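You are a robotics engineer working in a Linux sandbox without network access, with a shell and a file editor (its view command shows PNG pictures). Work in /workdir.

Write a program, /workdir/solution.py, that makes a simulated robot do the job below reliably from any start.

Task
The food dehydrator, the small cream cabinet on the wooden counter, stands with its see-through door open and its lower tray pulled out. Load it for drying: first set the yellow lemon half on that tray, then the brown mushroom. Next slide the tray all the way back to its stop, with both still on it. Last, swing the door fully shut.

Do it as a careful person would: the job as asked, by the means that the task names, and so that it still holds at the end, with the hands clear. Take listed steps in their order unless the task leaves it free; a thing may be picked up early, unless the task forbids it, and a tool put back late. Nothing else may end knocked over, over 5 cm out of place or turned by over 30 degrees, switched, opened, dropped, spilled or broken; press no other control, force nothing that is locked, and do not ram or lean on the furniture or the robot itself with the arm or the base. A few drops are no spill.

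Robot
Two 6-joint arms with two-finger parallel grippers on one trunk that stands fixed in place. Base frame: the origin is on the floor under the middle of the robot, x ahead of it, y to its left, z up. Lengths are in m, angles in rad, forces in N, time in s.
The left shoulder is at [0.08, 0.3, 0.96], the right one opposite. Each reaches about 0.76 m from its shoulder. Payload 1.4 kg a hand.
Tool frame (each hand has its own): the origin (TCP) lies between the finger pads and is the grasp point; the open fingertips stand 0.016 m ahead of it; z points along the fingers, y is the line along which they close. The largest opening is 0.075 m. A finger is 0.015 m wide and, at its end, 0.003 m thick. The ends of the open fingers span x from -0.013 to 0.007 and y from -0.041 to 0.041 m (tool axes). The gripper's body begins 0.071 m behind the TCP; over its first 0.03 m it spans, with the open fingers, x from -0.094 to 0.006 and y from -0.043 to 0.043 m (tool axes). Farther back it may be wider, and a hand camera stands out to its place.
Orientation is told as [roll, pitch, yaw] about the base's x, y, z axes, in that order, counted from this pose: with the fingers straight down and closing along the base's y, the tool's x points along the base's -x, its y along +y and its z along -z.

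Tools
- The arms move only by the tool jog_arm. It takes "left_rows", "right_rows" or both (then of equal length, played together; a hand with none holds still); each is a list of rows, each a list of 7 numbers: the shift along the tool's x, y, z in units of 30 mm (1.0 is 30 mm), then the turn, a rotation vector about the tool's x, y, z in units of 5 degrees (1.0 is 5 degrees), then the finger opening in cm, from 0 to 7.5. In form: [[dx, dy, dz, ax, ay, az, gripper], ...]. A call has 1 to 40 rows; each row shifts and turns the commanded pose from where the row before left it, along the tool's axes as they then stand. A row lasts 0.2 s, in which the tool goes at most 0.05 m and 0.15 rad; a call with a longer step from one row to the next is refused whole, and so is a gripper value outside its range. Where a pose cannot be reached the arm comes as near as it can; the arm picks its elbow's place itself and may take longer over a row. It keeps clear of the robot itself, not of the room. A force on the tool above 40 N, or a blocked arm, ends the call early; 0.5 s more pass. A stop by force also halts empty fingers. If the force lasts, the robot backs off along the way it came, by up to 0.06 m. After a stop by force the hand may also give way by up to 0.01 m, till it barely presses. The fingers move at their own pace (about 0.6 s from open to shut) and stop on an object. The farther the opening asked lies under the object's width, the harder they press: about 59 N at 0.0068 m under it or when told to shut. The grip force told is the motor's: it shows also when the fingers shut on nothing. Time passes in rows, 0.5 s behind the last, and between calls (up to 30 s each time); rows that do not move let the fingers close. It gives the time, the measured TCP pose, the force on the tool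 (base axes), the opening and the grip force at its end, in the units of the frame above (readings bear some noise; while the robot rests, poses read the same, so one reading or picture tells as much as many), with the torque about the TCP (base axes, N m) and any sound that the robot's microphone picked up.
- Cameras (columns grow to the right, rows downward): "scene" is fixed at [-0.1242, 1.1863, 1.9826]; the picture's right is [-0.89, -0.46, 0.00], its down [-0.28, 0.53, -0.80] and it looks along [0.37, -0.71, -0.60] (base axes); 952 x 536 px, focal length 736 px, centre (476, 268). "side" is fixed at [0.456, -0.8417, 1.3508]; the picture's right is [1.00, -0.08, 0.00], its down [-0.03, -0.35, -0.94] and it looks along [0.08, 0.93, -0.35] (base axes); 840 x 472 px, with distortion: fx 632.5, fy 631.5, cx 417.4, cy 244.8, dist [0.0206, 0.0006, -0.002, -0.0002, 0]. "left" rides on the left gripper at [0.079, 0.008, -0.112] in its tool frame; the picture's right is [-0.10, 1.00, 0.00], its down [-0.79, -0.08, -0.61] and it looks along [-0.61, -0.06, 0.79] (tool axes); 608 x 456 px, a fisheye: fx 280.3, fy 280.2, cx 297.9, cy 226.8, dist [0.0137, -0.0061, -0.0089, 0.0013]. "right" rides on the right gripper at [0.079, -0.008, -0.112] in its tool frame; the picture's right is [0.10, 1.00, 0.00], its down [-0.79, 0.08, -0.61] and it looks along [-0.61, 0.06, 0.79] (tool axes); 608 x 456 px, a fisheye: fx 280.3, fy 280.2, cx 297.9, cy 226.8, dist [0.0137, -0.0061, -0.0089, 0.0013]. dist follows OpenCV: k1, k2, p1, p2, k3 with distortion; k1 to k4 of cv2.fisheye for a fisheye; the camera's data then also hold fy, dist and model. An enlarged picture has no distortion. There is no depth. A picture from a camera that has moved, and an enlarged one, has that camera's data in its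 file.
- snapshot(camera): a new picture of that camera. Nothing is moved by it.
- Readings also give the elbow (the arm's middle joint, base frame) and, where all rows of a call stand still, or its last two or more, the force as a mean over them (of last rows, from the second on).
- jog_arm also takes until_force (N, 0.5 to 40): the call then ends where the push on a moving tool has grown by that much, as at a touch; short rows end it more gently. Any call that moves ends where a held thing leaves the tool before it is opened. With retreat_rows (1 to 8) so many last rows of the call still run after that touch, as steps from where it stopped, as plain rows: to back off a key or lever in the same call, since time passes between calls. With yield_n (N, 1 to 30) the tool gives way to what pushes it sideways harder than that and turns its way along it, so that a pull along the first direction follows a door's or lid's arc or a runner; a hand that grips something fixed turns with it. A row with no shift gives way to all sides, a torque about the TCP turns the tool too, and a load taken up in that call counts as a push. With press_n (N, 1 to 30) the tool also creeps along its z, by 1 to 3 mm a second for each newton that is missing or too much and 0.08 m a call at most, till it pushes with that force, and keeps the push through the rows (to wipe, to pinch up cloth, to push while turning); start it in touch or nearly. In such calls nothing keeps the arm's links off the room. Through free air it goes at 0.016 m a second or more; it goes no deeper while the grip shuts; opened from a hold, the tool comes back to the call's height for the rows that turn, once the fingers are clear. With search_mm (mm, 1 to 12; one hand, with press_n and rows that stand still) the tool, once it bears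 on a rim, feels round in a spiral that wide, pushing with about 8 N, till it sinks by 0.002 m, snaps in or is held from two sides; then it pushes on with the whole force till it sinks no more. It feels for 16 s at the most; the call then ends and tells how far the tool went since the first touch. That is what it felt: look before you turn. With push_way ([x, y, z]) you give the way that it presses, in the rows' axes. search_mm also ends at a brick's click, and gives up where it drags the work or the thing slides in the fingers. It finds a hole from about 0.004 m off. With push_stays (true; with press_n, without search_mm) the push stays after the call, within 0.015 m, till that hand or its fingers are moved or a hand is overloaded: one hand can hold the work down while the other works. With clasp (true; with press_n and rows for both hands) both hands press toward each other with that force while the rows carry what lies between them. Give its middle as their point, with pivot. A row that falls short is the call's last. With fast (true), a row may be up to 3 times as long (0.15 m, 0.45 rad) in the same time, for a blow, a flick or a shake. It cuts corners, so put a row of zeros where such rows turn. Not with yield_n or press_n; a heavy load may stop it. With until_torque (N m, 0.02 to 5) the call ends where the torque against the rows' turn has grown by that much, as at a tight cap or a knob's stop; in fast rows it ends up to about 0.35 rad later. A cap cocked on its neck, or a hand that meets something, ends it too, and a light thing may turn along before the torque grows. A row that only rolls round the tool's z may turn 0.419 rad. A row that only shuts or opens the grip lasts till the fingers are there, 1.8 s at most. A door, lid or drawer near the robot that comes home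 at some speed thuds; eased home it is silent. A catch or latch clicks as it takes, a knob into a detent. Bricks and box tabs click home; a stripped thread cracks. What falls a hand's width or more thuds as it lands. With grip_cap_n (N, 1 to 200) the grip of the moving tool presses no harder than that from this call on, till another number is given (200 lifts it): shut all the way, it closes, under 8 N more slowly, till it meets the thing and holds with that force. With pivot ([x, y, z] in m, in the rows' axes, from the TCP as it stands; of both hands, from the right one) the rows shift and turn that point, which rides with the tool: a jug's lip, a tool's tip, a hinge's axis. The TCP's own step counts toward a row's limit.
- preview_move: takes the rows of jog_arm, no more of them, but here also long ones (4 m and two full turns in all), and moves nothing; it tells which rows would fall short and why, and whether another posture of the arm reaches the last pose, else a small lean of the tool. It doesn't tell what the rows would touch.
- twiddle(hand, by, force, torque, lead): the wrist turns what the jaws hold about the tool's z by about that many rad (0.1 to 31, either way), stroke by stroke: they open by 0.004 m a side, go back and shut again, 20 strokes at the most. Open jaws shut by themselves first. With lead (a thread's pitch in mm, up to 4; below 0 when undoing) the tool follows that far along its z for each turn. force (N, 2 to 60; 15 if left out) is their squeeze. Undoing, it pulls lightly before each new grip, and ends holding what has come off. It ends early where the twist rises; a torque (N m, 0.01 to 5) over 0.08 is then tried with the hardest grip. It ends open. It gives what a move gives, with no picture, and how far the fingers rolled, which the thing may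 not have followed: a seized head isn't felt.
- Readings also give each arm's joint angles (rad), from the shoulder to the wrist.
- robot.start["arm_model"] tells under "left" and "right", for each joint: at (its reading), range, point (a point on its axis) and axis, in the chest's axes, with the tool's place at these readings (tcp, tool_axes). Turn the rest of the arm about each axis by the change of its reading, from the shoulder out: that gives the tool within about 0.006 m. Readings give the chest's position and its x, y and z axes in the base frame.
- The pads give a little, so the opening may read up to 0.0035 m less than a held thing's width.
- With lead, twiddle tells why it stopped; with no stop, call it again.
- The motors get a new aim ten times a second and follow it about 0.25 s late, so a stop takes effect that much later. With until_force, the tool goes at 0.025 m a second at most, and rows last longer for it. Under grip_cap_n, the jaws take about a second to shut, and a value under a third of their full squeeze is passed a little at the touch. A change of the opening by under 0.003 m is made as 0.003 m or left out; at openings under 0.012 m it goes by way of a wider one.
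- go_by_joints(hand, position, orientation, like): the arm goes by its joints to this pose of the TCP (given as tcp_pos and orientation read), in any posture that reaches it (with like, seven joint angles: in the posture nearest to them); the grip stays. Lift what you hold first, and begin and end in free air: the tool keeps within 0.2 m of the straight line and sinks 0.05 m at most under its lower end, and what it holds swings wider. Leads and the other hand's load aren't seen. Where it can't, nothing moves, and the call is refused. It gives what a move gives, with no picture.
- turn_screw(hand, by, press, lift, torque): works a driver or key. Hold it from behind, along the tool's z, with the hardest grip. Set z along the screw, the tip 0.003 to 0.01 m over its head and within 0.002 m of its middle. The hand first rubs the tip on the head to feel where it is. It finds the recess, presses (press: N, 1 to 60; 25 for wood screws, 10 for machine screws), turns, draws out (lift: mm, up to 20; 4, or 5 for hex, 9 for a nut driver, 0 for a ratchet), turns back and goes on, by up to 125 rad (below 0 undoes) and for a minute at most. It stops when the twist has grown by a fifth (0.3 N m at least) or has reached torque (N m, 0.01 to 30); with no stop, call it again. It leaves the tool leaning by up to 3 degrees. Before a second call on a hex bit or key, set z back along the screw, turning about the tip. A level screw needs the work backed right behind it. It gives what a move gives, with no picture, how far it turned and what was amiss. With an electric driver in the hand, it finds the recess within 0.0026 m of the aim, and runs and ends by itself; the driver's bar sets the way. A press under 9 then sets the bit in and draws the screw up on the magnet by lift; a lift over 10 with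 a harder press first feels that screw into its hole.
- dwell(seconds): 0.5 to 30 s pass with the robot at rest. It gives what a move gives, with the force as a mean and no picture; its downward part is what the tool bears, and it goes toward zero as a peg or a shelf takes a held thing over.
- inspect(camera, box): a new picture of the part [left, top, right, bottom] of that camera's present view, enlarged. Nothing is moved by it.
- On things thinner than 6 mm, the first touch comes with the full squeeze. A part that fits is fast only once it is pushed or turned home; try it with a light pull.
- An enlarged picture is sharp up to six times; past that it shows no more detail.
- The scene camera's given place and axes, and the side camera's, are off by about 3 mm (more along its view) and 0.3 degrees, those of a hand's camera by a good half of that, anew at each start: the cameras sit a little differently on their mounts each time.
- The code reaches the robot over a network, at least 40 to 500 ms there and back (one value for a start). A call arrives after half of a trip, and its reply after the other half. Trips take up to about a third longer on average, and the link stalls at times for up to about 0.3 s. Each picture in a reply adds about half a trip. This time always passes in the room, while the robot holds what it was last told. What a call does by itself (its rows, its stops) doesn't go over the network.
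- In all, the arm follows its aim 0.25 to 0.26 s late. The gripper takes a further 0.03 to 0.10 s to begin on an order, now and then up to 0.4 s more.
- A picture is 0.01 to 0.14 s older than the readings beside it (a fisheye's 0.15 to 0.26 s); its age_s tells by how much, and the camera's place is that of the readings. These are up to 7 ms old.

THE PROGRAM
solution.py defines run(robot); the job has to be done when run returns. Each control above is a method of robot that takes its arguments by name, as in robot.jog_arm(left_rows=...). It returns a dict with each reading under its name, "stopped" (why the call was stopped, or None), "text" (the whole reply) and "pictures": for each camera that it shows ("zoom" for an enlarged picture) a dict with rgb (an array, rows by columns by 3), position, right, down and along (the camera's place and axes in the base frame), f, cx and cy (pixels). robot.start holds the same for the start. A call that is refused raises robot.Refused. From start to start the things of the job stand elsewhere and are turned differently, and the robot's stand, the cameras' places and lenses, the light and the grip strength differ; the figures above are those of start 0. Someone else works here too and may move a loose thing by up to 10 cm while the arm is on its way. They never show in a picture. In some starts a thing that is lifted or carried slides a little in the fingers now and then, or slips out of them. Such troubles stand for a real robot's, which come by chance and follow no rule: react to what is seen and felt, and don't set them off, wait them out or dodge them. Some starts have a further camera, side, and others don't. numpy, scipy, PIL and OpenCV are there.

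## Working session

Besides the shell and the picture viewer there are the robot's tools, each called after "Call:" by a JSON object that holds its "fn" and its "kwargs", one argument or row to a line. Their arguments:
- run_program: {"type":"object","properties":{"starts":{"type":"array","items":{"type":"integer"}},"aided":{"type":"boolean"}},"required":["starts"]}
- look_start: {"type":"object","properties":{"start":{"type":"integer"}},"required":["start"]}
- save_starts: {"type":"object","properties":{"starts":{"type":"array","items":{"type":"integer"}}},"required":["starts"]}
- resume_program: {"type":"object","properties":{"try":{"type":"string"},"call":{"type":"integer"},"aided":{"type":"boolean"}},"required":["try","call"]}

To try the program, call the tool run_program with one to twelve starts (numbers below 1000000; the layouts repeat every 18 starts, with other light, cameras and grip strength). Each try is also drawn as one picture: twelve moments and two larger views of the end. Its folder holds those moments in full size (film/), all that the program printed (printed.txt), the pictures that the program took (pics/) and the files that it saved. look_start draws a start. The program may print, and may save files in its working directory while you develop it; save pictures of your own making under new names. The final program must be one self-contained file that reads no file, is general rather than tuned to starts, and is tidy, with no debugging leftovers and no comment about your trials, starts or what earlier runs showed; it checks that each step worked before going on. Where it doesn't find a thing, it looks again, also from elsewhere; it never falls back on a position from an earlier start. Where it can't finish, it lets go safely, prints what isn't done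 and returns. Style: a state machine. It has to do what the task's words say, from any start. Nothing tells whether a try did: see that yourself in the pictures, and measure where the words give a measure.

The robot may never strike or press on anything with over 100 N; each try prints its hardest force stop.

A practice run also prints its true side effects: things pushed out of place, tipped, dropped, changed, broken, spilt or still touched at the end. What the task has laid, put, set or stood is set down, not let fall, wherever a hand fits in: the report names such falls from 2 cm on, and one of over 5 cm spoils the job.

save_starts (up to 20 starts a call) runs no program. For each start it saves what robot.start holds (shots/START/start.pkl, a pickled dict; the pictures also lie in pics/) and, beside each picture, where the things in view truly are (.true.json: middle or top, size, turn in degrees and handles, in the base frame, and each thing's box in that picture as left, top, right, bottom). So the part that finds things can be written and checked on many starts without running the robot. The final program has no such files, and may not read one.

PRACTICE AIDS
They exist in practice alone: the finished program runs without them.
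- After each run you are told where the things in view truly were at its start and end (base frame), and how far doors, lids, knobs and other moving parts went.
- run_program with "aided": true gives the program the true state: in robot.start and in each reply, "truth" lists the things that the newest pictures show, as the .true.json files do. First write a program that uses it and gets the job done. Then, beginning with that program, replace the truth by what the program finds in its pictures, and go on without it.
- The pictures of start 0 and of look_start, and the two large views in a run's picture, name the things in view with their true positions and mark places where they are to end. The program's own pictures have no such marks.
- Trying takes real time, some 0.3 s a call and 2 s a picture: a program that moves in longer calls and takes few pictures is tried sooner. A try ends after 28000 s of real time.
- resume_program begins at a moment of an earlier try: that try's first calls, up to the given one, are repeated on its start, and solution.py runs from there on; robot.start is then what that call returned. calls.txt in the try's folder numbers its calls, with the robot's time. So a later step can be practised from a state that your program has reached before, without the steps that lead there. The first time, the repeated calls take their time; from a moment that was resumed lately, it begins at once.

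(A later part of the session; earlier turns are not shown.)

```bash
cd /workdir/dev; cat src/10_arm.py src/20_view.py src/40_things.py
```

```text
# ------------------------------------------------------------------ the arm's reach and bulk

SHOULDER_OFFSET, UPPER_ARM, FOREARM, WRIST_LINK = 0.02, 0.264, 0.2522, 0.0741
ELBOW_STRAIGHT = 0.2402             # the elbow's reading with the arm stretched
WRIST_IN_TOOL = np.array([-0.0443, 0.0, -0.166])
WIDE_OPEN = 0.075

# Balls (x, y, z, radius) in the tool frame; a finger's y counts from its inner face.
FINGER_BALLS = np.array([
    [0.002, 0.002, 0.013, 0.003], [-0.008, 0.002, 0.013, 0.003],
    [0.003, 0.003, 0.000, 0.004], [-0.011, 0.003, 0.000, 0.004],
    [0.003, 0.006, -0.017, 0.006], [-0.017, 0.005, -0.017, 0.006],
    [0.003, 0.010, -0.036, 0.010], [-0.027, 0.008, -0.036, 0.009],
    [0.002, 0.018, -0.058, 0.013], [-0.025, 0.016, -0.058, 0.013],
    [-0.050, 0.008, -0.060, 0.010], [-0.075, 0.005, -0.063, 0.009]])
BODY_BALLS = np.array(
    [[x, y, -0.083, 0.014] for x in (-0.082, -0.056, -0.03, -0.005) for y in (-0.032, 0.0, 0.032)]
    + [[-0.044, 0.0, z, 0.031] for z in (-0.115, -0.14, -0.165, -0.19)])
CAMERA_BALLS = np.array([[x, 0.0, -0.123, 0.007] for x in (0.0, 0.02, 0.04, 0.06)]
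                        + [[0.085, y, -0.120, 0.0125] for y in (-0.007, 0.007)])


def finger_balls(opening):
    one = FINGER_BALLS + [0, opening / 2, 0, 0]
    return np.vstack([one, one * [1, -1, 1, 1]])


def tip_corners(opening):
    return np.array([[x, y * (opening / 2 + 0.003), 0.016] for x in (-0.013, 0.007) for y in (-1, 1)])


class Posture(NamedTuple):
    spare: np.ndarray               # reach in hand (m); below 0 where the pose can't be taken
    shoulder: np.ndarray
    elbow: np.ndarray
    knuckle: np.ndarray
    wrist: np.ndarray
    sideways: np.ndarray            # axis of the shoulder, elbow and knuckle
    across: np.ndarray              # axis of the wrist's swing


class Kinematics:
    """Closed-form reach of one arm, for many tool poses at once."""

    def __init__(self, start, hand):
        model = start["arm_model"][hand]
        chest = np.array(start["chest position"])
        points = np.array(model["point"])
        self.base = chest + [points[0, 0], points[0, 1], points[1, 2]]
        self.limits = np.array(model["range"])[[1, 3, 4, 5, 6]]

    def solve(self, tcp, axes):
        wrist = tcp + axes @ WRIST_IN_TOOL
        outward = unit((wrist - self.base) * [1, 1, 0])
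        sideways = np.cross(UP, outward)
        x, y, z = axes[..., 0], axes[..., 1], axes[..., 2]
        swing = np.sum(z * sideways, -1)
        link = unit(z - swing[..., None] * sideways)
        across = np.cross(sideways, link)
        knuckle = wrist - WRIST_LINK * link
        shoulder = self.base + SHOULDER_OFFSET * outward
        length = np.linalg.norm(knuckle - shoulder, axis=-1)

        def inner(a, b, c):
            return np.arccos(np.clip((a * a + b * b - c * c) / (2 * a * b), -1, 1))

        def from_upright(v):
            return np.arctan2(np.sum(v * outward, -1), v[..., 2])

        lean = from_upright(knuckle - shoulder) - inner(UPPER_ARM, length, FOREARM)
        bend = np.pi - inner(UPPER_ARM, FOREARM, length) + ELBOW_STRAIGHT
        pitch = (from_upright(link) - lean - bend + np.pi) % (2 * np.pi) - np.pi
        roll = np.arctan2(np.sum(y * across, -1), np.sum(x * across, -1))
        joints = np.stack([lean, bend, pitch, np.pi / 2 + np.arcsin(np.clip(swing, -1, 1)), roll], -1)
        room = np.minimum(joints - self.limits[:, 0], self.limits[:, 1] - joints).min(-1)
        spare = np.minimum(UPPER_ARM + FOREARM - length, 0.15 * room)
        elbow = shoulder + UPPER_ARM * (np.sin(lean)[..., None] * outward + np.cos(lean)[..., None] * UP)
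        return Posture(spare, shoulder, elbow, knuckle, wrist, sideways, across)

    def balls(self, tcp, axes, opening):
        """Centres and radii of the balls that stand for the fingers, the hand and the arm, in that order."""
        hand = np.vstack([finger_balls(opening), BODY_BALLS, CAMERA_BALLS])
        at = self.solve(tcp, axes)
        links = [at.wrist - 0.072 * at.across, at.knuckle, at.elbow]
        links += [at.elbow + k * (at.knuckle - at.elbow) for k in (0.2, 0.4, 0.6, 0.8)]
        links += [at.shoulder + k * (at.elbow - at.shoulder) for k in (0.2, 0.5, 0.8)]
        placed = tcp[..., None, :] + hand[:, :3] @ np.swapaxes(axes, -1, -2)
        return (np.concatenate([placed, np.stack(links, -2)], -2),
                np.concatenate([hand[:, 3], [0.042, 0.045, 0.06] + [0.05] * 7]))

    def effect(self, tcp, axes):
        """How small errors of the six joints and of the arm's stand turn (rows 0-2) and shift the tool."""
        at = self.solve(tcp, axes)
        joints = [(UP, self.base), (at.sideways, at.shoulder), (at.sideways, at.elbow),
                  (at.sideways, at.knuckle), (at.across, at.wrist), (axes[:, 2], at.wrist)]
        columns = [np.concatenate([axis, np.cross(axis, tcp - point)]) for axis, point in joints]
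        return np.hstack([np.array(columns).T, np.eye(6)[:, 3:]])


# ------------------------------------------------------------------ pictures

EDGE_DIRECTIONS = 8


class View:
    """One picture with its camera.

    `colour` holds brightness, warmth and redness as logarithms, so that shade changes only the
    first; `blocked` marks the pixels that show the robot itself.
    """

    def __init__(self, picture):
        self.picture = picture
        self.eye = np.array(picture["position"], float)
        self.axes = np.stack([picture["right"], picture["down"], picture["along"]], 1).astype(float)
        self.focal = np.array([picture["f"], picture.get("fy", picture["f"])], float)
        self.centre = np.array([picture["cx"], picture["cy"]], float) - 0.5
        self.model = picture.get("model")
        self.height, self.width = picture["rgb"].shape[:2]
        self.blocked = np.zeros((self.height, self.width), np.uint8)
        light = np.log(cv2.GaussianBlur(picture["rgb"].astype(np.float32), (0, 0), 0.9) + 8.0)
        red, green, blue = cv2.split(light)
        self.colour = cv2.merge([(red + green + blue) / 3, red - blue, red - green - (red - blue) / 3])
        weighted = self.colour * np.float32([1.0, 1.0, 3.0])
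        self.slope = [cv2.Sobel(weighted, cv2.CV_32F, dx, 1 - dx, ksize=3, scale=1 / 8) for dx in (1, 0)]
        self.maps = {}
        if self.model == "fisheye":
            v, u = np.mgrid[:self.height, :self.width]
            self.blocked[np.hypot(u - self.centre[0], v - self.centre[1]) > 1.1 * self.focal[0]] = 1

    def pixels(self, local):
        """Pixel positions of points given in the camera's own axes."""
        x, y, z = local[..., 0], local[..., 1], local[..., 2]
        k = self.picture.get("dist")
        if self.model == "fisheye":
            r = np.hypot(x, y) + 1e-12
            t = np.arctan2(r, z)
            q = np.minimum(t * t, 2.0)
            scale = t * (1 + q * (k[0] + q * (k[1] + q * (k[2] + q * k[3])))) / r
            a, b = x * scale, y * scale
        else:
            z = np.maximum(z, 1e-3)
            a, b = x / z, y / z
            if self.model == "radial":
                q = np.minimum(a * a + b * b, 2.0)
                scale = 1 + q * (k[0] + q * (k[1] + q * k[4]))
                a, b = (a * scale + 2 * k[2] * a * b + k[3] * (q + 2 * a * a),
                        b * scale + 2 * k[3] * a * b + k[2] * (q + 2 * b * b))
        return np.stack([a, b], -1) * self.focal + self.centre

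    def project(self, points):
        return self.pixels((points - self.eye) @ self.axes)

    def size_of(self, length, point):
        """How many pixels a length takes up at this point."""
        offset = point - self.eye
        depth = np.linalg.norm(offset, axis=-1) if self.model == "fisheye" else offset @ self.axes[:, 2]
        return self.focal[0] * length / np.maximum(depth, 1e-3)

    def index(self, uv):
        u = np.clip(np.rint(uv[..., 0]), 0, self.width - 1).astype(int)
        v = np.clip(np.rint(uv[..., 1]), 0, self.height - 1).astype(int)
        return v, u

    def shows(self, uv):
        inside = (uv[..., 0] > 2) & (uv[..., 0] < self.width - 3) & (uv[..., 1] > 2) & (uv[..., 1] < self.height - 3)
        return inside & (self.blocked[self.index(uv)] == 0)

    def block(self, centres, radii, margin):
        """Mark what the balls cover in the picture."""
        for centre, radius in zip(centres, radii):
            if (centre - self.eye) @ self.axes[:, 2] > radius:
                u, v = np.clip(self.project(centre), -1e4, 1e4)
                cv2.circle(self.blocked, (int(u), int(v)), int(self.size_of(radius + margin, centre)), 1, -1)

    def contrast(self, uv, normal):
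        """The change of colour per pixel across an edge with this normal."""
        grid = uv.reshape(-1, 1, 2).astype(np.float32)
        grid = np.concatenate([grid, np.zeros((-len(grid) % 256, 1, 2), np.float32)]).reshape(-1, 256, 2)
        dx, dy = (cv2.remap(s, grid, None, cv2.INTER_LINEAR).reshape(-1, 3)[:uv.size // 2].reshape(uv.shape[:-1] + (3,))
                  for s in self.slope)
        return np.linalg.norm(dx * normal[..., :1] + dy * normal[..., 1:], axis=-1)

    def edge_maps(self, reach):
        """For each direction, how surely an edge runs that way within about `reach` pixels."""
        if reach not in self.maps:
            if 0 not in self.maps:
                self.maps[0] = [self.thin_edges(k * np.pi / EDGE_DIRECTIONS) for k in range(EDGE_DIRECTIONS)]
            disc = cv2.getStructuringElement(cv2.MORPH_ELLIPSE, (2 * int(reach / 2 + 0.5) + 1,) * 2)
            self.maps[reach] = np.stack([cv2.GaussianBlur(cv2.dilate(m, disc), (0, 0), reach / 2)
                                         for m in self.maps[0]])
        return self.maps[reach]

    def thin_edges(self, angle):
        c, s = float(np.cos(angle)), float(np.sin(angle))
        across = np.linalg.norm(self.slope[0] * c + self.slope[1] * s, axis=-1)
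        along = np.linalg.norm(self.slope[1] * c - self.slope[0] * s, axis=-1)
        strength = np.maximum(across - 1.5 * along - 0.004, 0)
        return (strength / (strength + 0.025) * (1 - self.blocked)).astype(np.float32)

    def edge_score(self, uv, normal, reach):
        direction = np.rint(np.arctan2(normal[..., 1], normal[..., 0]) * EDGE_DIRECTIONS / np.pi)
        return self.edge_maps(reach)[(direction.astype(int) % EDGE_DIRECTIONS, *self.index(uv))]

    def nearest_edges(self, uv, normal, reach):
        """Along each normal: the offset (pixels) of the likeliest edge, and how clear it is."""
        steps = np.arange(-np.ceil(reach) - 1, np.ceil(reach) + 1.1, 0.5)
        line = uv[:, None] + steps[:, None] * normal[:, None]
        profile = self.contrast(line, normal[:, None])
        before, here, after = profile[:, :-2], profile[:, 1:-1], profile[:, 2:]
        clear = np.where((here >= before) & (here > after), here / (here + 0.04), 0) * self.shows(line[:, 1:-1])
        best = np.argmax(clear * np.exp(-0.5 * (steps[1:-1] / reach) ** 2), 1)
        pick = np.arange(len(uv)), best
        bend = np.minimum(before[pick] - 2 * here[pick] + after[pick], -1e-9)
        return steps[1:-1][best] + 0.25 * np.clip((before[pick] - after[pick]) / bend, -1, 1), clear[pick]


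def image_normals(view, points, tangents):
    uv = view.project(points)
    way = unit(view.project(points + 1e-3 * tangents) - uv)
    return uv, np.stack([way[..., 1], -way[..., 0]], -1)


def moved(picture, twist, position):
    """The same picture, with its camera turned by the matrix `twist` and put at `position`."""
    return {**picture, "position": position, **{name: twist @ picture[name] for name in ("right", "down", "along")}}


def hand_view(picture, tcp, axes, opening):
    """A hand camera's picture, with the gripper marked."""
    view = View(picture)
    g = opening / 2
    finger = np.array([[0.008, g - 0.001, 0.017], [-0.014, g - 0.001, 0.017], [0.008, g + 0.005, 0.017],
                       [0.008, g + 0.028, -0.057], [0.008, g - 0.001, -0.07], [0.008, g + 0.028, -0.068],
                       [-0.05, g - 0.001, -0.05], [-0.085, g + 0.012, -0.06]])
    body = np.array([[x, y, z] for x in (-0.094, 0.008) for y in (-0.052, 0.052) for z in (-0.06, -0.2)])
    for corners in (finger, finger * [1, -1, 1], body):
        uv = view.project(tcp + corners @ axes.T)
        cv2.fillConvexPoly(view.blocked, cv2.convexHull(np.rint(uv).astype(np.int32)), 1)
    view.blocked = cv2.dilate(view.blocked, np.ones((7, 7), np.uint8))
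    return view


# ------------------------------------------------------------------ finding loose things

def above(value, limit, softness):
    return 0.5 + 0.5 * np.tanh((value - limit) / softness)


def looks_like_lemon(brightness, warmth, redness):
    return above(-redness, 0.11, 0.04) * above(warmth, -0.25, 0.1) * above(brightness, -1.3, 0.2)


def looks_like_mushroom(brightness, warmth, redness):
    return (above(redness, 0.028, 0.014) * above(-redness, -0.15, 0.03)
            * above(warmth, -0.36, 0.07) * above(-warmth, -0.16, 0.07) * above(brightness, -1.4, 0.2))


def looks_like_metal(brightness, warmth, redness):
    return above(-warmth, 0.3, 0.1) * above(warmth, -0.95, 0.1) * above(brightness, -0.9, 0.2)


@dataclass(frozen=True, eq=False)
class Kind:
    """A round thing: its (radius, height) profile and a test of its colour against the counter's."""
    name: str
    profile: np.ndarray
    looks_like: Callable
    stand: float = 0.0              # radius of what it stands on
    grip_height: float = 0.0        # the fingers take it this high over its foot ...
    pad: np.ndarray = None          # ... with this point of the tool
    may_lean: float = 0.0           # it still comes to stand when let go at this slant

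    @property
    def width(self):
        return 2 * self.radius

    @property
    def release(self):
        return min(self.width + 0.014, WIDE_OPEN)

    @property
    def radius(self):
        return self.profile[:, 0].max()

    @property
    def height(self):
        return self.profile[:, 1].max()

    @property
    def middle(self):
        return (self.profile[:, 1].min() + self.height) / 2

    def post(self, foot):
        return Post(foot, self.radius, self.height)

    def outline(self, foot, eye, count, up=UP):
        """Points round the silhouette of the thing standing at `foot`, and the tangents there."""
        sight = foot + self.middle * up - eye
        distance = np.linalg.norm(sight, axis=-1)[..., None, None]
        ahead = unit(sight)[..., None, :]
        side = unit(np.cross(ahead, up))
        angle = ((np.arange(count) + 0.5) * 2 * np.pi / count)[:, None]
        outward = np.cos(angle) * side + np.sin(angle) * np.cross(side, ahead)
        normal = unit(outward - self.radius / distance * ahead)
        rise = normal @ up
        level = normal - rise[..., None] * up
        spread = np.linalg.norm(level, axis=-1)
        rim = self.profile[np.argmax(spread[..., None] * self.profile[:, 0] + rise[..., None] * self.profile[:, 1], -1)]
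        return foot[..., None, :] + rim[..., :1] * unit(level) + rim[..., 1:] * up, np.cross(ahead, outward)


def rounded(*corners):
    """A profile through these (radius, height) corners, given in mm, with its corners eased."""
    points = np.array(corners) / 1000
    cuts = np.stack([0.75 * points[:-1] + 0.25 * points[1:], 0.25 * points[:-1] + 0.75 * points[1:]], 1)
    return np.vstack([points[0], cuts.reshape(-1, 2), points[-1]])


LEMON = Kind("lemon half",
             rounded((28.4, 0), (28.2, 5), (26.9, 10), (24.5, 15), (20.6, 20), (12, 25), (5, 29), (1, 30)),
             looks_like_lemon,
             stand=0.028, grip_height=0.011, pad=np.array([-0.001, 0.0, 0.012]), may_lean=np.radians(18))
MUSHROOM = Kind("mushroom",
                rounded((20, 15), (22, 16), (24.2, 20), (25.1, 25), (24.3, 30), (21.8, 35), (16.8, 40), (9, 43.5), (1, 44)),
                looks_like_mushroom,
                stand=0.009, grip_height=0.026, pad=np.array([-0.003, 0.0, 0.006]), may_lean=np.radians(6))
CAN = Kind("can", np.array([[0.023, 0.0], [0.0265, 0.007], [0.0265, 0.077], [0.0235, 0.088]]), looks_like_metal)
CAN_LID = Kind("lid", np.array([[0.022, 0.088]]), looks_like_metal)


def wood_colour(view, cabinet):
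    """The counter's colour in this picture, from the stretch before and beside the cabinet."""
    x, y = np.meshgrid(np.arange(-0.2, 0.2, 0.008), np.arange(-0.7, 0.2, 0.008))
    uv = view.project(cabinet.point(np.stack([x.ravel(), y.ravel(), np.zeros(x.size)], 1)))
    colours = view.colour[view.index(uv[view.shows(uv)])]
    colours = colours[(colours[:, 1] > 0.3) & (np.abs(colours[:, 2]) < 0.1)]
    return np.median(colours, 0) if len(colours) > 30 else np.array([4.9, 0.67, 0.0])


def thing_scores(view, wood, kind, feet, solids, up=UP):
    """For each place: how well the thing's colour and outline fit there, and how much of it is in sight."""
    likely = kind.looks_like(*np.moveaxis(view.colour - wood, -1, 0))
    points, tangents = kind.outline(feet, view.eye, 16, up)
    middle = points.mean(1, keepdims=True)
    inner = np.concatenate([middle + 0.75 * (points - middle), middle + 0.35 * (points[:, ::2] - middle)], 1)
    outer = middle + 1.35 * (points - middle)

    def sample(where):
        uv = view.project(where)
        seen = view.shows(uv)
        for solid in solids:
            seen &= ~solid.hides(view.eye, where)
        return uv, seen

    def mean(values, seen):
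        return np.sum(values * seen, 1) / np.maximum(seen.sum(1), 3)

    uv, in_sight = sample(inner)
    inside = mean(likely[view.index(uv)], in_sight)
    uv, seen = sample(outer)
    outside = mean(likely[view.index(uv)], seen)
    uv, seen = sample(points)
    reach = int(np.clip(view.size_of(0.003, feet.mean(0)), 2, 5))
    edges = mean(view.edge_score(uv, image_normals(view, points, tangents)[1], reach), seen)
    return 0.65 * inside - 0.35 * outside + 0.5 * edges * np.sqrt(inside), in_sight.mean(1)


def can_scores(view, wood, feet, solids):
    """A can shows a metal lid over an upright wall that is neither bare wood nor metal."""
    lid, in_sight = thing_scores(view, wood, CAN_LID, feet, solids)
    heights = np.linspace(0.012, 0.075, 8)[:, None, None]
    sideways = unit(np.cross(feet - view.eye, UP))[:, None, None] * np.array([-1, 1])[:, None] * CAN.radius
    walls = (feet[:, None, None] + heights * UP + sideways).reshape(len(feet), -1, 3)
    uv, normal = image_normals(view, walls, UP)
    wall = mean_edge_score(view, uv, normal, int(np.clip(view.size_of(0.003, feet.mean(0)), 2, 5)))
    front = feet[:, None] + heights[:5, 0] * UP - CAN.radius * unit((feet - view.eye) * [1, 1, 0])[:, None]
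    label = above((view.colour - wood)[view.index(view.project(front))][..., 1], -0.42, 0.1).mean(1)
    return (0.6 * lid + 0.7 * wall * np.sqrt(np.maximum(lid, 0))) * (0.4 + 0.6 * label), in_sight


def pooled(results):
    """One score for each place from the scores of several pictures."""
    score, in_sight = (np.array(column) for column in zip(*results))
    return np.sum(score * in_sight, 0) / (np.sum(in_sight, 0) + 0.15)


def places(middle, axes, *spans):
    """A grid of places about a point; each span is (from, to, step) along one of the axes."""
    grid = np.meshgrid(*(np.arange(low, high + 1e-6, step) for low, high, step in spans))
    return middle + np.stack([g.ravel() for g in grid], 1) @ axes.T[:len(spans)]


def fit_thing(views, kind, foot, spread, solids=(), up=UP):
    """Fit the thing's outline; returns its foot and the share of the outline that was found."""
    def shape_of(now):
        shapes = []
        for view in views:
            points, tangents = kind.outline(foot + now, view.eye, 60, up)
            seen = ~np.any([np.zeros(60, bool)] + [solid.hides(view.eye, points) for solid in solids], 0)
            shapes.append((lambda x, p=points[seen]: p + x - now, tangents[seen]))
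        return shapes

    x, _, share = fit_edges(shape_of, views, np.diag(spread), (7, 5, 3, 2, 2))
    return foot + x, share


def find_food(views, cabinet, kind):
    """The likeliest place of the thing on the counter or on the tray, and its score."""
    inset = 0.02
    feet = np.vstack([
        places(cabinet.origin, cabinet.axes, (-COUNTER_AHEAD, 0.16, 0.007), (-0.72, 0.14, 0.007)),
        places(cabinet.point([cabinet.tray_front, 0, TRAY_MESH]), cabinet.axes,
               (inset, TRAY_DEPTH - inset, 0.007), (inset - TRAY_HALF_WIDTH, TRAY_HALF_WIDTH - inset, 0.007))])
    solids = cabinet.shell() + cabinet.tray()[:1] + cabinet.tray(True)[:1]
    solids[4] = replace(solids[4], high=(*solids[4].high[:2], TRAY_MESH))
    score = pooled([thing_scores(view, wood_colour(view, cabinet), kind, feet, solids) for view in views])
    foot, _ = fit_thing(views, kind, feet[np.argmax(score)], [0.006, 0.006, 0.001], solids)
    return foot, score.max()


def find_cans(views, cabinet):
    feet = places(cabinet.origin, cabinet.axes, (-COUNTER_AHEAD, 0.1, 0.006), (-0.75, -0.16, 0.006))
    score = pooled([can_scores(view, wood_colour(view, cabinet), feet, cabinet.shell()) for view in views])
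    cans = []
    while score.max() > 0.45:
        cans.append(CAN.post(feet[np.argmax(score)]))
        score[np.linalg.norm(feet - cans[-1].foot, axis=1) < CAN.width] = 0
    return cans


def spot_food(view, cabinet, kind, foot, up=UP):
    """Where a hand picture shows the thing that is expected at `foot`; None if it isn't near there."""
    ahead = unit(foot - view.eye)
    side = unit(np.cross(ahead, UP))
    feet = places(foot, np.stack([ahead, side, np.cross(side, ahead)], 1),
                  (-0.02, 0.02, 0.005), (-0.021, 0.021, 0.003), (-0.015, 0.015, 0.003))
    score = pooled([thing_scores(view, wood_colour(view, cabinet), kind, feet, [], up)])
    best = np.argmax(score - 4 * np.linalg.norm(feet - foot, axis=1))
    found, share = fit_thing([view], kind, feet[best], [0.004] * 3, up=up)
    return found if score[best] > 0.4 and share > 0.4 else None
```

```bash
cd /workdir/dev; cat src/30_cabinet.py src/60_plan.py; cat lib.py
```

```text
# ------------------------------------------------------------------ finding the cabinet

def box_edges(box, eye, spacing, outline_only):
    """Points and tangents along the box's edges that face the eye."""
    low, high, seen_from = np.array(box.low), np.array(box.high), box.local(eye)
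    axes = turn(UP * box.yaw)
    points, tangents = [], []
    for k in range(3):
        i, j = (k + 1) % 3, (k + 2) % 3
        count = max(1, round((high[k] - low[k]) / spacing))
        for a, faces_a in ((low[i], seen_from[i] < low[i]), (high[i], seen_from[i] > high[i])):
            for b, faces_b in ((low[j], seen_from[j] < low[j]), (high[j], seen_from[j] > high[j])):
                if (faces_a != faces_b) if outline_only else (faces_a or faces_b):
                    p = np.empty((count, 3))
                    p[:, i], p[:, j] = a, b
                    p[:, k] = low[k] + (np.arange(count) + 0.5) / count * (high[k] - low[k])
                    points.append(box.origin + p @ axes.T)
                    tangents.append(np.tile(axes[:, k], (count, 1)))
    return np.vstack(points), np.vstack(tangents)


def cabinet_edges(cabinet, eye, spacing):
    """The cabinet's edges that can be seen from the eye: points, tangents, and which are the tray's."""
    d, w, t = CABINET_DEPTH, CABINET_HALF_WIDTH, CABINET_WALL
    seam, rounding = CAVITY_TOP + t, 0.003
    parts = []
    p, way = box_edges(cabinet.box((0, -w, 0), (d, w, seam)), eye, spacing, False)
    parts.append((p, way, 0))
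    head = cabinet.box((rounding, rounding - w, seam), (d - rounding, w - rounding, CABINET_HEIGHT - rounding))
    p, way = box_edges(head, eye, spacing, False)
    above = cabinet.local(p)[:, 2] > seam + 1e-3
    parts.append((p[above], way[above], 0))
    if cabinet.local(eye)[0] < 0:
        p, way = box_edges(cabinet.box((0, t - w, t), (1e-6, w - t, CAVITY_TOP)), eye, spacing, False)
        flat = np.abs(way @ cabinet.axes[:, 0]) < 0.5
        parts.append((p[flat], way[flat], 0))
    for upper in (False, True):
        plate, tab = cabinet.tray(upper)
        p, way = box_edges(plate, eye, spacing * 0.6, True)
        x = cabinet.local(p)[:, 0]
        keep = x < max(plate.low[0] + 1e-3, 0.0)
        parts.append((p[keep], way[keep], not upper))
        p, way = box_edges(tab, eye, spacing * 0.4, True)
        keep = cabinet.local(p)[:, 0] < tab.high[0] - 1e-3
        parts.append((p[keep], way[keep], not upper))
    points, tangents = np.vstack([p for p, _, _ in parts]), np.vstack([way for _, way, _ in parts])
    on_tray = np.concatenate([np.full(len(p), bool(flag)) for p, _, flag in parts])
    solids = [head] + cabinet.shell()[1:] + cabinet.tray() + cabinet.tray(True)
    solids.append(cabinet.box((0, -w, CAVITY_TOP), (d, w, seam)))
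    seen = ~np.any([solid.hides(eye, points) for solid in solids], 0)
    return points[seen], tangents[seen], on_tray[seen]


def mean_edge_score(view, uv, normal, reach):
    """Mean edge score over the last axis; points out of sight count as a little better than no edge."""
    score = np.where(view.shows(uv), view.edge_score(uv, normal, reach), 0.3)
    return score.mean(-1)


def search_cabinet(views, reach_from):
    """Try the cabinet's outline at every place on the counter that the arms could work at."""
    best = (-1.0, None)
    step = 0.012
    offsets = np.stack(np.meshgrid(np.arange(-4, 5) * step, np.arange(-4, 5) * step, [0.0]), -1).reshape(-1, 1, 3)
    for x in np.arange(0.5, 1.0, 9 * step):
        for y in np.arange(-0.45, 0.5, 9 * step):
            for yaw in np.radians([-16, -8, 0, 8, 16]):
                guess = Cabinet(np.array([reach_from[0] + x, reach_from[1] + y, COUNTER_HEIGHT]), yaw, TRAY_TRAVEL - 0.01)
                score = 0
                for view in views:
                    points, tangents, _ = cabinet_edges(guess, view.eye, 0.03)
                    uv, normal = image_normals(view, points + offsets, tangents)
                    score = score + mean_edge_score(view, uv, normal, int(np.ceil(view.size_of(step * 0.7, guess.origin))))
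                k = np.argmax(score)
                if score[k] > best[0]:
                    best = (score[k], replace(guess, origin=guess.origin + offsets[k, 0]))
    return best[1]


def fit_edges(shape_of, views, spread, widths, start=None):
    """Bring a model's edges onto those in the pictures.

    `shape_of(x)` gives, for each view, a function of the unknowns that places the model's edge
    points, and their tangents. The unknowns are `spread` (a matrix) times standard normal numbers.
    Returns the unknowns, their covariance and the share of the points that found their edge.
    """
    z = np.zeros(len(spread)) if start is None else np.linalg.solve(spread, start)
    for width in widths:
        targets, clear, shown = [], [], []
        for view, (place, tangents) in zip(views, shape_of(spread @ z)):
            uv, normal = image_normals(view, place(spread @ z), tangents)
            offset, quality = view.nearest_edges(uv, normal, width)
            targets.append((view, place, uv + offset[:, None] * normal, normal))
            clear.append(quality * view.shows(uv))
            shown.append(view.shows(uv))
        clear, shown = np.concatenate(clear), np.concatenate(shown)

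        def misses(y):
            return np.concatenate([np.sum((view.project(place(spread @ y)) - uv) * normal, -1)
                                   for view, place, uv, normal in targets])

        miss = misses(z)
        slope = np.stack([(misses(z + 1e-2 * e) - miss) / 1e-2 for e in np.eye(len(z))], 1)
        for _ in range(4):
            weight = clear / (1 + (miss / max(0.4 * width, 0.8)) ** 2) / max(0.5 * width, 1.5) ** 2
            stiffness = slope.T @ (weight[:, None] * slope) + np.eye(len(z))
            z = z - np.linalg.solve(stiffness, slope.T @ (weight * miss) + z)
            miss = misses(z)
    found = (np.abs(miss) < 1.5) & (clear > 0.25)
    return spread @ z, spread @ np.linalg.solve(stiffness, spread.T), found.sum() / max(shown.sum(), 20)


def refine_cabinet(views, guess):
    """Fit the cabinet's place, the tray's travel and each camera's own small turn and shift."""
    def cabinet_of(x):
        return replace(guess, origin=guess.origin + x[:3], yaw=guess.yaw + x[3], tray_out=guess.tray_out + x[4])

    def shape_of(now):
        cabinet, shapes = cabinet_of(now), []
        for k, view in enumerate(views):
            points, tangents, on_tray = cabinet_edges(cabinet, view.eye, 0.012)

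            def place(x, local=cabinet.local(points), on_tray=on_tray, eye=view.eye, k=5 + 6 * k):
                p = cabinet_of(x).point(local - np.outer(on_tray, [x[4] - now[4], 0, 0]))
                return eye + (p - eye) @ turn(x[k:k + 3]).T + x[k + 3:k + 6]
            shapes.append((place, tangents))
        return shapes

    spread = np.array([0.03, 0.03, 0.001, 0.1, 0.02] + ([np.radians(0.3)] * 3 + [0.004] * 3) * len(views))
    x, _, share = fit_edges(shape_of, views, np.diag(spread), (10, 7, 5, 3, 2, 2))
    return cabinet_of(x), -x[5:].reshape(-1, 6), share


def sight_cabinet(view, tcp, cabinet, effect, covariance, tray_spread):
    """Fit the cabinet's edges in a hand picture.

    The unknowns are the arm's errors, which have this covariance and turn the hand about the TCP
    and shift it as the matrix `effect` tells, and, last, a change of the tray's travel.
    """
    spread = block_diag(np.linalg.cholesky(covariance), tray_spread)
    count = len(spread)
    rng = np.random.default_rng(0)

    def edges(now, spacing):
        move = effect @ now[:-1]
        eye = tcp + move[3:] + turn(move[:3]) @ (view.eye - tcp)
        points, tangents, on_tray = cabinet_edges(replace(cabinet, tray_out=cabinet.tray_out + now[-1]), eye, spacing)
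        slide = np.outer(on_tray, -cabinet.axes[:, 0])

        def place(x, along=0.0):
            move = x[..., :-1] @ effect.T
            p = points + along * tangents + (x[..., -1, None, None] - now[-1]) * slide
            return tcp + (p - tcp - move[..., None, 3:]) @ turn(move[..., :3])
        return place, tangents @ turn(move[:3])

    place, _ = edges(np.zeros(count), 0.025)
    tries = rng.normal(size=(4000, count))
    for reach, scatter in ((10, 0.35), (7, 0.22), (5, 0.14), (3, 0.08)):
        uv = view.project(place(tries @ spread.T))
        way = view.project(place(tries @ spread.T, 1e-3)) - uv
        score = mean_edge_score(view, uv, np.stack([way[..., 1], -way[..., 0]], -1), reach)
        best = tries[np.argsort(0.002 * np.sum(tries ** 2, -1) - score)[:40]]
        tries = np.vstack([best, np.repeat(best, 30, 0) + rng.normal(size=(1200, count)) * scatter])
    fits = [fit_edges(lambda now: [edges(now, 0.01)], [view], spread, (7, 5, 3, 2, 2), spread @ start)
            for start in (np.zeros(count), *best[::10])]
    return max(fits, key=lambda fit: fit[2] - 0.003 * np.sum(np.linalg.solve(spread, fit[0]) ** 2))


def door_angle_scores(views, cabinet, angles):
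    """How well the door's rim and handle fit the pictures at each of these angles."""
    solids = cabinet.shell() + cabinet.tray()
    scores = []
    for angle in angles:
        pane, handle = replace(cabinet, door_angle=angle).door()
        bar = replace(handle, high=(handle.low[0] + 0.01, *handle.high[1:]))
        score = 0
        for view in views:
            parts = [box_edges(pane, view.eye, 0.012, True), box_edges(bar, view.eye, 0.005, True)]
            points, tangents = (np.vstack(column) for column in zip(*parts))
            moves = pane.local(points)[:, 1] < -0.04
            uv, normal = image_normals(view, points[moves], tangents[moves])
            seen = view.shows(uv) & ~np.any([solid.hides(view.eye, points[moves]) for solid in solids], 0)
            score += np.where(seen, view.edge_score(uv, normal, 2), 0.25).mean()
        scores.append(score / len(views))
    return np.array(scores)


# ------------------------------------------------------------------ planning

FINGER_COUNT = 2 * len(FINGER_BALLS)
USUAL_TILT = np.radians(55)
HOVER = 0.025                       # a load waits this high over the tray
RUN_UP = 0.03                       # a push begins this far before what it pushes
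PUSH_OPENING = 0.008
HAND_OVER = np.radians(25)          # an arm that can't shut the door leaves it at least this wide


@dataclass(frozen=True)
class Load:
    """A thing in the hand: its foot and its upright axis in the tool frame."""
    kind: Kind
    foot: np.ndarray
    up: np.ndarray

    @property
    def level_tilt(self):
        """The hand's tilt at which the thing stands upright."""
        return np.arctan2(-self.up[0], -self.up[2])

    def points(self):
        side = unit(np.cross(self.up, [0.0, 1.0, 0.0]))
        ring = heading(np.arange(8) * np.pi / 4)[:, :2] @ np.stack([side, np.cross(self.up, side)])
        rims = [(self.kind.stand, 0.0), *self.kind.profile[[0, 6]]]
        return self.foot + np.vstack([r * ring + z * self.up for r, z in rims] + [self.kind.height * self.up])


def clearance(arm, tcp, axes, opening, solids, touchable=(), load=None):
    """The least gap between the arm and the solids. Fingers and load may meet the touchable ones."""
    centres, radii = arm.kinematics.balls(tcp, axes, opening)
    gaps = [(solid.distance(centres[..., FINGER_COUNT:, :]) - radii[FINGER_COUNT:]).min(-1) for solid in touchable]
    if load:
        points = tcp[..., None, :] + load.points() @ np.swapaxes(axes, -1, -2)
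        centres, radii = np.concatenate([centres, points], -2), np.concatenate([radii, np.zeros(points.shape[-2])])
    gaps += [(solid.distance(centres) - radii).min(-1) for solid in solids]
    return np.min(gaps, 0)


def spare_reach(arm, tcp, axes):
    """Reach in hand at true poses, for which the motors have to read a little otherwise."""
    middle = np.unravel_index(np.argmax(arm.kinematics.solve(tcp, axes).spare), tcp.shape[:-1])
    error = arm.kinematics.effect(tcp[middle], axes[middle]) @ arm.errors
    return arm.kinematics.solve(tcp - error[3:], turn(-error[:3]) @ axes).spare


def plan_path(arm, goal, opening, solids, load=None, margin=0.03):
    """A smooth way to the goal pose that keeps clear of the solids; a load is kept level and low."""
    (tcp, axes), (to_tcp, to_axes) = arm.pose(), goal
    twist = rotvec(to_axes @ axes.T)
    knots = np.linspace(0, 1, 5)
    rng = np.random.default_rng(0)

    def paths(bends, count):
        s = np.linspace(0, 1, count + 1)
        blend = np.stack([np.interp(s, knots, e) for e in np.eye(len(knots))[1:-1]], 1)
        bend = blend @ bends
        twists = turn(bend[..., 3:].reshape(-1, 3)).reshape(bend.shape[:2] + (3, 3))
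        return tcp + s[:, None] * (to_tcp - tcp) + bend[..., :3], twists @ turn(s[:, None] * twist) @ axes

    def costs(bends):
        p, r = paths(bends, 24)
        gap = clearance(arm, p, r, opening, solids, load=load)
        spare = arm.kinematics.solve(p, r).spare
        reach_wanted = np.minimum(0.015, np.linspace(spare[0, 0], spare[0, -1], p.shape[1]))
        steps = np.linalg.norm(np.diff(p, axis=1), axis=-1) + 0.08 * np.linalg.norm(np.diff(r, axis=1), axis=(-2, -1))
        danger = (np.maximum(1 - gap / margin, 0) ** 3 * 12 + np.maximum(reach_wanted - spare, 0) * 1500)
        if load:
            danger = danger + 15 * np.maximum((p + r @ load.foot)[..., 2] - COUNTER_HEIGHT - 0.04, 0)
        return np.sum((steps + 0.004) * (1 + np.maximum(danger[:, 1:], danger[:, :-1])), 1) + 3 * np.sum(steps ** 2, 1)

    spread = np.array([0.06, 0.06, 0.06] + ([0.0, 0.0, 0.25] if load else [0.25] * 3))
    best = np.zeros((1, 3, 6))
    for scale in (1.0, 1.0, 0.6, 0.4, 0.3, 0.2, 0.15, 0.1):
        noise = 0.7 * (rng.normal(size=(100, 3, 6)) + rng.normal(size=(100, 1, 6))) * spread * scale
        tries = np.concatenate([best, best[rng.integers(len(best), size=100)] + noise])
        best = tries[np.argsort(costs(tries))[:6]]
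    p, r = (a[0] for a in paths(best[:1], 48))
    gap = clearance(arm, p, r, opening, solids, load=load)
    if gap.min() < min(0.004, gap[0] - 0.002, gap[-1] - 0.002):
        raise Blocked(f"no free way for the {arm.hand} arm")
    return list(zip(p[12::12], r[12::12])) if not load else list(zip(p[6::6], r[6::6]))


def combinations(*values):
    return [g.ravel() for g in np.meshgrid(*values, indexing="ij")]


def bearing(arm, point):
    offset = point - arm.kinematics.base
    return np.arctan2(offset[..., 1], offset[..., 0])


def merit(gap, spare):
    """Plans are ranked by their tightest spot; below 0 they won't do."""
    gap, spare = np.minimum(gap, 0.02), np.minimum(1.5 * (spare - 0.002), 0.02)
    return np.minimum(gap, spare) + 0.1 * (gap + spare)


def stroke(tcp, axes, way, count):
    """Poses along a straight way from each pose; the first index runs along the way."""
    line = tcp + np.linspace(0, 1, count)[:, None, None] * way
    return line, np.broadcast_to(axes, line.shape + (3,))


def grasp_pose(kind, foot, axes):
    return foot + kind.grip_height * UP - axes @ kind.pad, axes


def load_of(kind, foot, pose, up=UP):
    return Load(kind, (foot - pose[0]) @ pose[1], up @ pose[1])


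class Grasp(NamedTuple):
    axes: np.ndarray
    approach: np.ndarray            # from the grasp back to where the last, straight stretch begins
    load: Load
    merit: float


def plan_grasps(arm, kind, foot, support, solids):
    """For each tilt of the hand, the best way to take the thing."""
    grasps = []
    for tilt in np.radians(np.arange(20, 76, 2.5)):
        swing, slope = combinations(np.radians(np.arange(-60, 61, 7.5)), np.radians([20, 45, 70, 90]))
        yaw = bearing(arm, foot) + swing
        tcp, axes = grasp_pose(kind, foot, tool_axes(yaw, tilt))
        approach = 0.055 * (np.sin(slope)[:, None] * UP - np.cos(slope)[:, None] * heading(yaw))
        line, along = stroke(tcp, axes, approach, 5)
        load = load_of(kind, foot, (tcp[0], axes[0]))
        gap = np.minimum(clearance(arm, line, along, kind.release, solids, [support]).min(0),
                         clearance(arm, line[2:], along[2:], kind.width, solids, load=load).min(0))
        score = merit(gap, spare_reach(arm, line, along).min(0)) - 0.003 * np.abs(swing) - 0.002 * np.abs(slope - 0.9)
        k = np.argmax(score)
        grasps.append(Grasp(axes[k], approach[k], load, score[k]))
    return grasps


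def resting_pose(load, spot, axes):
    """The pose in which the load just touches the surface at the spot."""
    lean = np.linalg.norm((axes @ load.up)[..., :2], axis=-1, keepdims=True)
    return spot + load.kind.stand * lean * UP - axes @ load.foot, axes


class Placing(NamedTuple):
    spot: np.ndarray
    axes: np.ndarray
    merit: float


def placing_options(arm, load, cabinet, solids, leans=(0.0,)):
    """All ways to set the load on the tray: spots, hand poses and merits."""
    inset = 0.04
    x, y, swing, lean = combinations(np.arange(cabinet.tray_front + inset, -0.01, 0.017),
                                     np.linspace(inset - TRAY_HALF_WIDTH, TRAY_HALF_WIDTH - inset, 10),
                                     np.radians([-24, -12, 0, 12, 24]), leans)
    spots = cabinet.point(np.stack([x, y, np.full_like(x, TRAY_MESH)], 1))
    tcp, axes = resting_pose(load, spots, tool_axes(bearing(arm, spots) + swing, load.level_tilt + lean))
    line, along = stroke(tcp, axes, HOVER * UP, 2)
    gap = clearance(arm, line, along, load.kind.release, solids, cabinet.tray(), load).min(0)

    def within_rim(x, y):
        return np.minimum(TRAY_HALF_WIDTH - np.abs(y), x - cabinet.tray_front)

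    fingers = cabinet.local(arm.kinematics.balls(tcp, axes, load.kind.release)[0][:, :FINGER_COUNT])
    finger_gap = np.where(fingers[..., 2] < TRAY_RIM + 0.008, within_rim(fingers[..., 0], fingers[..., 1]) - 0.006, 1.0)
    score = merit(np.minimum(gap, finger_gap.min(1)), spare_reach(arm, line, along).min(0))
    score += 0.15 * np.minimum(within_rim(x, y) - 0.06, 0) - 0.003 * np.abs(swing)
    return spots, tcp, axes, score - 0.008 * np.abs(lean) / load.kind.may_lean


def plan_placing(arm, load, cabinet, solids, next_kind=None):
    """The best place on the tray, which leaves room for the thing that comes next."""
    kind = load.kind
    spots, _, axes, score = placing_options(arm, load, cabinet, solids, kind.may_lean * np.array([-0.5, 0, 0.5, 1]))
    if next_kind:
        next_load = load_of(next_kind, np.zeros(3), grasp_pose(next_kind, np.zeros(3), tool_axes(0.0, USUAL_TILT)))
        later_spots, tcp, later_axes, later = placing_options(arm, next_load, cabinet, solids)
        best = np.argsort(-later)[:60]
        centres, radii = arm.kinematics.balls(tcp[best], later_axes[best], next_kind.release)
        for spot in np.unique(spots, axis=0):
            gap = np.minimum((kind.post(spot).distance(centres) - radii).min(1),
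                             np.linalg.norm(later_spots[best] - spot, axis=1) - kind.radius - next_kind.radius)
            here = np.all(spots == spot, 1)
            left = np.minimum(later[best], 1.2 * gap).max()
            score[here] = 0.7 * np.minimum(score[here], left) + 0.15 * (score[here] + left)
    k = np.argmax(score)
    return Placing(spots[k], axes[k], score[k])


def touch_pose(point, inward, axes, opening):
    """The pose in which the fingertips meet, about this point, an upright face that is pushed `inward`."""
    corners = tip_corners(opening) @ np.swapaxes(axes, -1, -2)
    middle = corners.mean(-2)
    lead = np.sum((corners - middle[..., None, :]) * inward[..., None, :], -1).max(-1, keepdims=True)
    return point - middle - lead * inward, axes


class Push(NamedTuple):
    arm: Arm
    home: tuple                     # the hand's pose with the tray at its stop
    merit: float


def plan_push(arm, cabinet, solids):
    """How to push the tray by its front rim. The fingertips stand askew, so that they bridge the thin rim."""
    side, tilt, roll, swing = combinations([-0.1, -0.08, -0.06, 0.06, 0.08, 0.1], np.radians([70, 76, 82]),
                                           np.radians([-60, 60]), np.radians([-20, -10, 0, 10, 20]))
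    rim = cabinet.point([TRAY_HOME, 0, (TRAY_BOTTOM + TRAY_RIM) / 2]) + side[:, None] * cabinet.axes[:, 1]
    inward = cabinet.axes[:, 0]
    yaw = bearing(arm, rim) + swing
    tcp, axes = touch_pose(rim, inward, tool_axes(yaw, tilt, roll), PUSH_OPENING)
    line, along = stroke(tcp + 0.005 * inward, axes, -(cabinet.tray_out + RUN_UP) * inward, 12)
    gap = clearance(arm, line, along, PUSH_OPENING, solids).min(0)
    score = merit(gap, spare_reach(arm, line, along).min(0)) - 0.006 * np.abs(yaw - cabinet.yaw) + 0.006 * (tilt - 1.3)
    k = np.argmax(score)
    return Push(arm, (tcp[k], axes[k]), score[k])


def door_touch(arm, cabinet, angle, radius, height, tilt, slant):
    """The pose in which the shut fingers touch the door's outer face, at most `slant` off square."""
    inward = cabinet.yaw - angle
    point = (cabinet.point(HINGE) + np.multiply.outer(radius, heading(inward - np.pi / 2))
             + np.multiply.outer(height, UP) - DOOR_HALF_THICKNESS * heading(inward))
    yaw = np.clip(bearing(arm, point), inward - slant, inward + slant)
    return touch_pose(point, heading(inward), tool_axes(yaw, tilt), 0.0)


class Swing(NamedTuple):
    arm: Arm
    poses: list                     # from clear of the door to where this arm leaves it
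    end_angle: float
    merit: float


def plan_swing(arm, cabinet, solids):
    """The push on the door's outer face with which this arm brings it farthest toward shut."""
    options = combinations(np.arange(0.1, 0.235, 0.022), [0.115, 0.14, 0.165],
                           np.radians([55, 68, 80]), np.radians([30, 42, 54]))
    first = cabinet.door_angle + RUN_UP / 0.2
    angles = np.linspace(first, 0, int(first / np.radians(6)) + 2)
    merits = []
    for angle in angles:
        tcp, axes = door_touch(arm, cabinet, angle, *options)
        pane, handle = replace(cabinet, door_angle=angle).door()
        gap = np.minimum(clearance(arm, tcp, axes, 0.0, [handle], [pane]),
                         clearance(arm, tcp - 0.008 * heading(cabinet.yaw - angle), axes, 0.0, solids))
        merits.append(merit(gap, spare_reach(arm, tcp, axes) - 0.005))
    merits = np.minimum.accumulate(merits, 0)
    radius = options[0]
    fits = (merits > 0.008) & ((angles[:, None] > HAND_OVER) | (radius > 0.17))
    last = np.where(fits[-1], len(angles) - 1, np.sum(fits & (angles[:, None] > HAND_OVER), 0) - 1)
    score = np.where(last > 1, merits[last, np.arange(len(last))] + 0.1 * radius - 0.2 * angles[last], -1.0)
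    k = np.argmax(score)
    poses = [door_touch(arm, cabinet, angle, *(values[k] for values in options)) for angle in angles[:last[k] + 1]]
    return Swing(arm, poses, angles[last[k]], score[k])
import glob, json, pickle, sys, os, time
_src=''.join(open(f).read() for f in sorted(glob.glob('/workdir/dev/src/[0-8]*.py')))
open('/workdir/dev/_sol.py','w').write(_src)
sys.path.insert(0,'/workdir/dev')
from _sol import *
import _sol
np.set_printoptions(precision=4,suppress=True,linewidth=200)
def load(s):
    st=pickle.load(open(f'/workdir/shots/{s}/start.pkl','rb')); th={}
    for f in glob.glob(f'/workdir/shots/{s}/pics/*.true.json'):
        for t in json.load(open(f))['things']: th[t['name']]=t
    return st,th
def true_cab(th):
    return Cabinet(np.array(th['dehydrator door']['pivot'])-HINGE,0.0,0.16,np.radians(108))
def pose_of(r,h): return np.array(r[h+'_tcp_pos']), Rotation.from_euler('xyz',r[h+'_orientation']).as_matrix()@FINGERS_DOWN
def canvas(v,s=1):
    im=v.picture['rgb'][:,:,::-1].copy(); im[v.blocked>0]=im[v.blocked>0]//2+np.array([60,0,0],np.uint8)
    return cv2.resize(im,None,fx=s,fy=s,interpolation=cv2.INTER_CUBIC)
def dots(im,uv,col=(0,0,255),s=1,r=1):
    for u,w in np.reshape(uv,(-1,2)):
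        if abs(u)<5000 and abs(w)<5000: cv2.circle(im,(int(((u+.5)*s-.5)*8),int(((w+.5)*s-.5)*8)),int(r*8),col,-1,cv2.LINE_AA,3)
def mont(ims,n,path='/workdir/dev/a.png'):
    h=max(i.shape[0] for i in ims);w=max(i.shape[1] for i in ims)
    ims=[cv2.copyMakeBorder(i,0,h-i.shape[0],0,w-i.shape[1],0) for i in ims]
    while len(ims)%n: ims.append(np.zeros_like(ims[0]))
    cv2.imwrite(path,np.vstack([np.hstack(ims[i:i+n]) for i in range(0,len(ims),n)]))
def fixed_view(st,c):
    v=View(st['pictures'][c])
    for h in('left','right'):
        v.block(*Kinematics(st,h).balls(*pose_of(st,h),0.075),0.012)
    return v
def getlog(run):
    d=glob.glob(f'/workdir/runs/{int(run):03d}_start*') if str(run).isdigit() else [f'/workdir/runs/{run}']
    L=pickle.load(open(d[0]+'/log.pkl','rb'))
    files=sorted(glob.glob(d[0]+'/pics/*.png'))
    for n,k,r in L:
        for c,p in (r.get('pictures') or {}).items():
            f=next(f for f in files if f.endswith('_'+c+'.png')); files.remove(f); p['rgb']=cv2.imread(f)[:,:,::-1].copy()
    return L
def ik(K,tcp,axes):
    at=K.solve(tcp,axes); outward=np.cross(at.sideways,UP); fu=lambda v:np.arctan2(v@outward,v[2])
    a=fu(at.elbow-at.shoulder); b=fu(at.knuckle-at.elbow)-a+ELBOW_STRAIGHT; c=fu(at.wrist-at.knuckle)-a-b
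    return np.array([np.arctan2(outward[1],outward[0]),a,b,(c+np.pi)%(2*np.pi)-np.pi,np.pi/2-np.arcsin(axes[:,2]@at.sideways),-np.arctan2(axes[:,1]@at.across,axes[:,0]@at.across)])
```

```bash
cd /workdir; ls runs; grep -n "grip\| w 4" runs/006_start12/dev.txt | cut -c1-200 | head -30; cat runs/008_start5/printed.txt | cut -c1-400 | head -40; cat solution.py | tail -40
```

```text
002_start2
003_start13
003_start2
004_start12
004_start9
005_start12
006_start12
007_start16
007_start2
007_start5
007_start9
008_start5
10:    grip #7 r 0.075 w 75.0 f 0.0
19:    grip #14 r 0.0 w 54.8 f 4.0
29:    grip #21 r 0.07200000000000001 w 71.6 f 0.1
38:    grip #27 r 0.075 w 74.8 f 0.1
46:    grip #33 r 0.0 w 42.8 f 14.9
47:    follow #34 r at [ -65.6 -347.1   57.8] [-2.2 52.3] miss [ 0.1  0.8 -2.7] F [ 5.3 -0.5 -0.5] w 41.8
50:    follow #36 r at [-83.7 -70.4  95.8] [36.2 52.2] miss [ 0.  -0.3 -1.1] F [2.8 1.2 0. ] w 41.8
54:    follow #38 r at [-97.5 -79.2  80.3] [36.5 51.8] miss [-0.3  0.1 -3.8] F [7.6 3.2 0.8] w 41.8
55:    follow #39 r at [-97.2 -80.   81.7] [36.6 52.2] miss [ 0.  -0.7 -2.4] F [ 6.   2.2 -0.3] w 41.8
56:    follow #40 r at [-98.  -78.6  86.1] [36.3 52.6] miss [-0.8  0.7  2. ] F [ 3.6  1.4 -0.6] w 41.8
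57:    follow #41 r at [-97.4 -80.   86.9] [36.7 52.5] miss [-0.2 -0.7  2.8] F [-7.1 -1.7 -2.6] w 41.8
58:    follow #42 r at [-97.  -79.7  76.5] [36.5 52.6] miss [ 0.3 -0.4  6.4] F [3.1 2.  1.6] w 41.8
59:    follow #43 r at [-95.1 -78.7  74.8] [36.5 53.4] miss [2.1 0.6 7.7] F [6.2 2.8 2.4] w 41.8
60:    follow #44 r at [-93.6 -78.2  74.4] [36.4 54. ] miss [ 3.6  1.1 10.3] F [2.4 1.  1. ] w 41.8
61:    grip #45 r 0.064 w 63.8 f 0.0
70:    grip #51 r 0.008 w 7.6 f 0.0
91:    grip #68 r 0.008 w 7.6 f 0.0
108:    grip #82 r 0.008 w 7.6 f 0.0
131:    grip #102 r 0.008 w 7.6 f 0.1
152:    grip #120 l 0.0 w 0.2 f 0.1
58>59.0/0.2 59.0/0.1 | 54>55.0/0.1 55.0/0.1 | 50.5>51.0/0.0 51.0/0.2 | 47>41.0/7.1! 47.0/0.1 | 58>58.0/0.0 58.0/0.1 | 52>51.0/0.1 51.0/0.0 | 48.5>47.0/0.0 47.0/0.1 | 45>44.0/0.0 44.0/0.0 | 58>58.0/0.1 58.0/0.1 | 52>52.0/0.0 52.0/0.0 | 48.5>48.0/0.0 48.0/0.1 | 45>44.0/0.0 44.0/0.1 | 58>58.0/0.1 58.0/0.0 | 50>51.0/0.0 51.0/0.0 | 46.5>47.0/0.1 47.0/0.0 | 43>43.0/1.0 43.0/1.5 | 58>58.0/0.1 58.0/0.1 | 
58>58.0/0.1 58.0/0.1 | 52>51.0/0.0 51.0/0.0 | 48.5>47.0/0.1 47.0/0.1 | 45>44.0/0.3 44.0/0.1 | 41.5>41.8/0.1! 41.8/0.0 | 38>38.2/2.8 38.2/2.7 | 58>58.3/0.2 58.3/0.0 | 52>51.2/0.1 51.2/0.0 | 48.5>47.3/0.0 47.3/0.0 | 45>43.2/0.0 43.2/0.0 | 58>58.3/0.0 58.3/0.1 | 
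import numpy as np
def run(robot):
    def g(w,n=1,**k):
        r=robot.jog_arm(right_rows=[[0]*6+[w/10]]*n,**k); s=f"{w}>{r['right_grip_width']*1000:.1f}/{r['right_gripper_force']}{'!' if r['stopped'] else ''}"
        r=robot.dwell(seconds=0.5); print(s,f"{r['right_grip_width']*1000:.1f}/{r['right_gripper_force']}",end=' | ')
    for w in (58,54,50.5,47,58,52,48.5,45,58,52,48.5,45,58,50,46.5,43,58,52,48.5,45,58): g(w)
    print()
    g(58,grip_cap_n=3)
    for w in (52,48.5,45,41.5,38,58,52,48.5,45,58): g(w)
```

```bash
cd /workdir; sed -n 1,200p runs/007_start5/calls.txt | sed -n 30,50p | cut -c1-250
```

```text
30 64.4 s inspect
31 64.6 s inspect
32 73.2 s jog_arm
33 78.0 s jog_arm
34 79.0 s jog_arm
35 79.1 s snapshot
36 81.8 s jog_arm
37 82.8 s jog_arm
38 84.4 s jog_arm
39 84.5 s snapshot
40 87.6 s jog_arm
41 87.7 s snapshot
42 91.5 s snapshot
43 95.4 s snapshot
44 99.5 s snapshot
45 103.4 s snapshot
46 107.3 s snapshot
47 111.2 s snapshot
48 115.3 s snapshot
49 119.3 s snapshot
50 123.1 s snapshot
```

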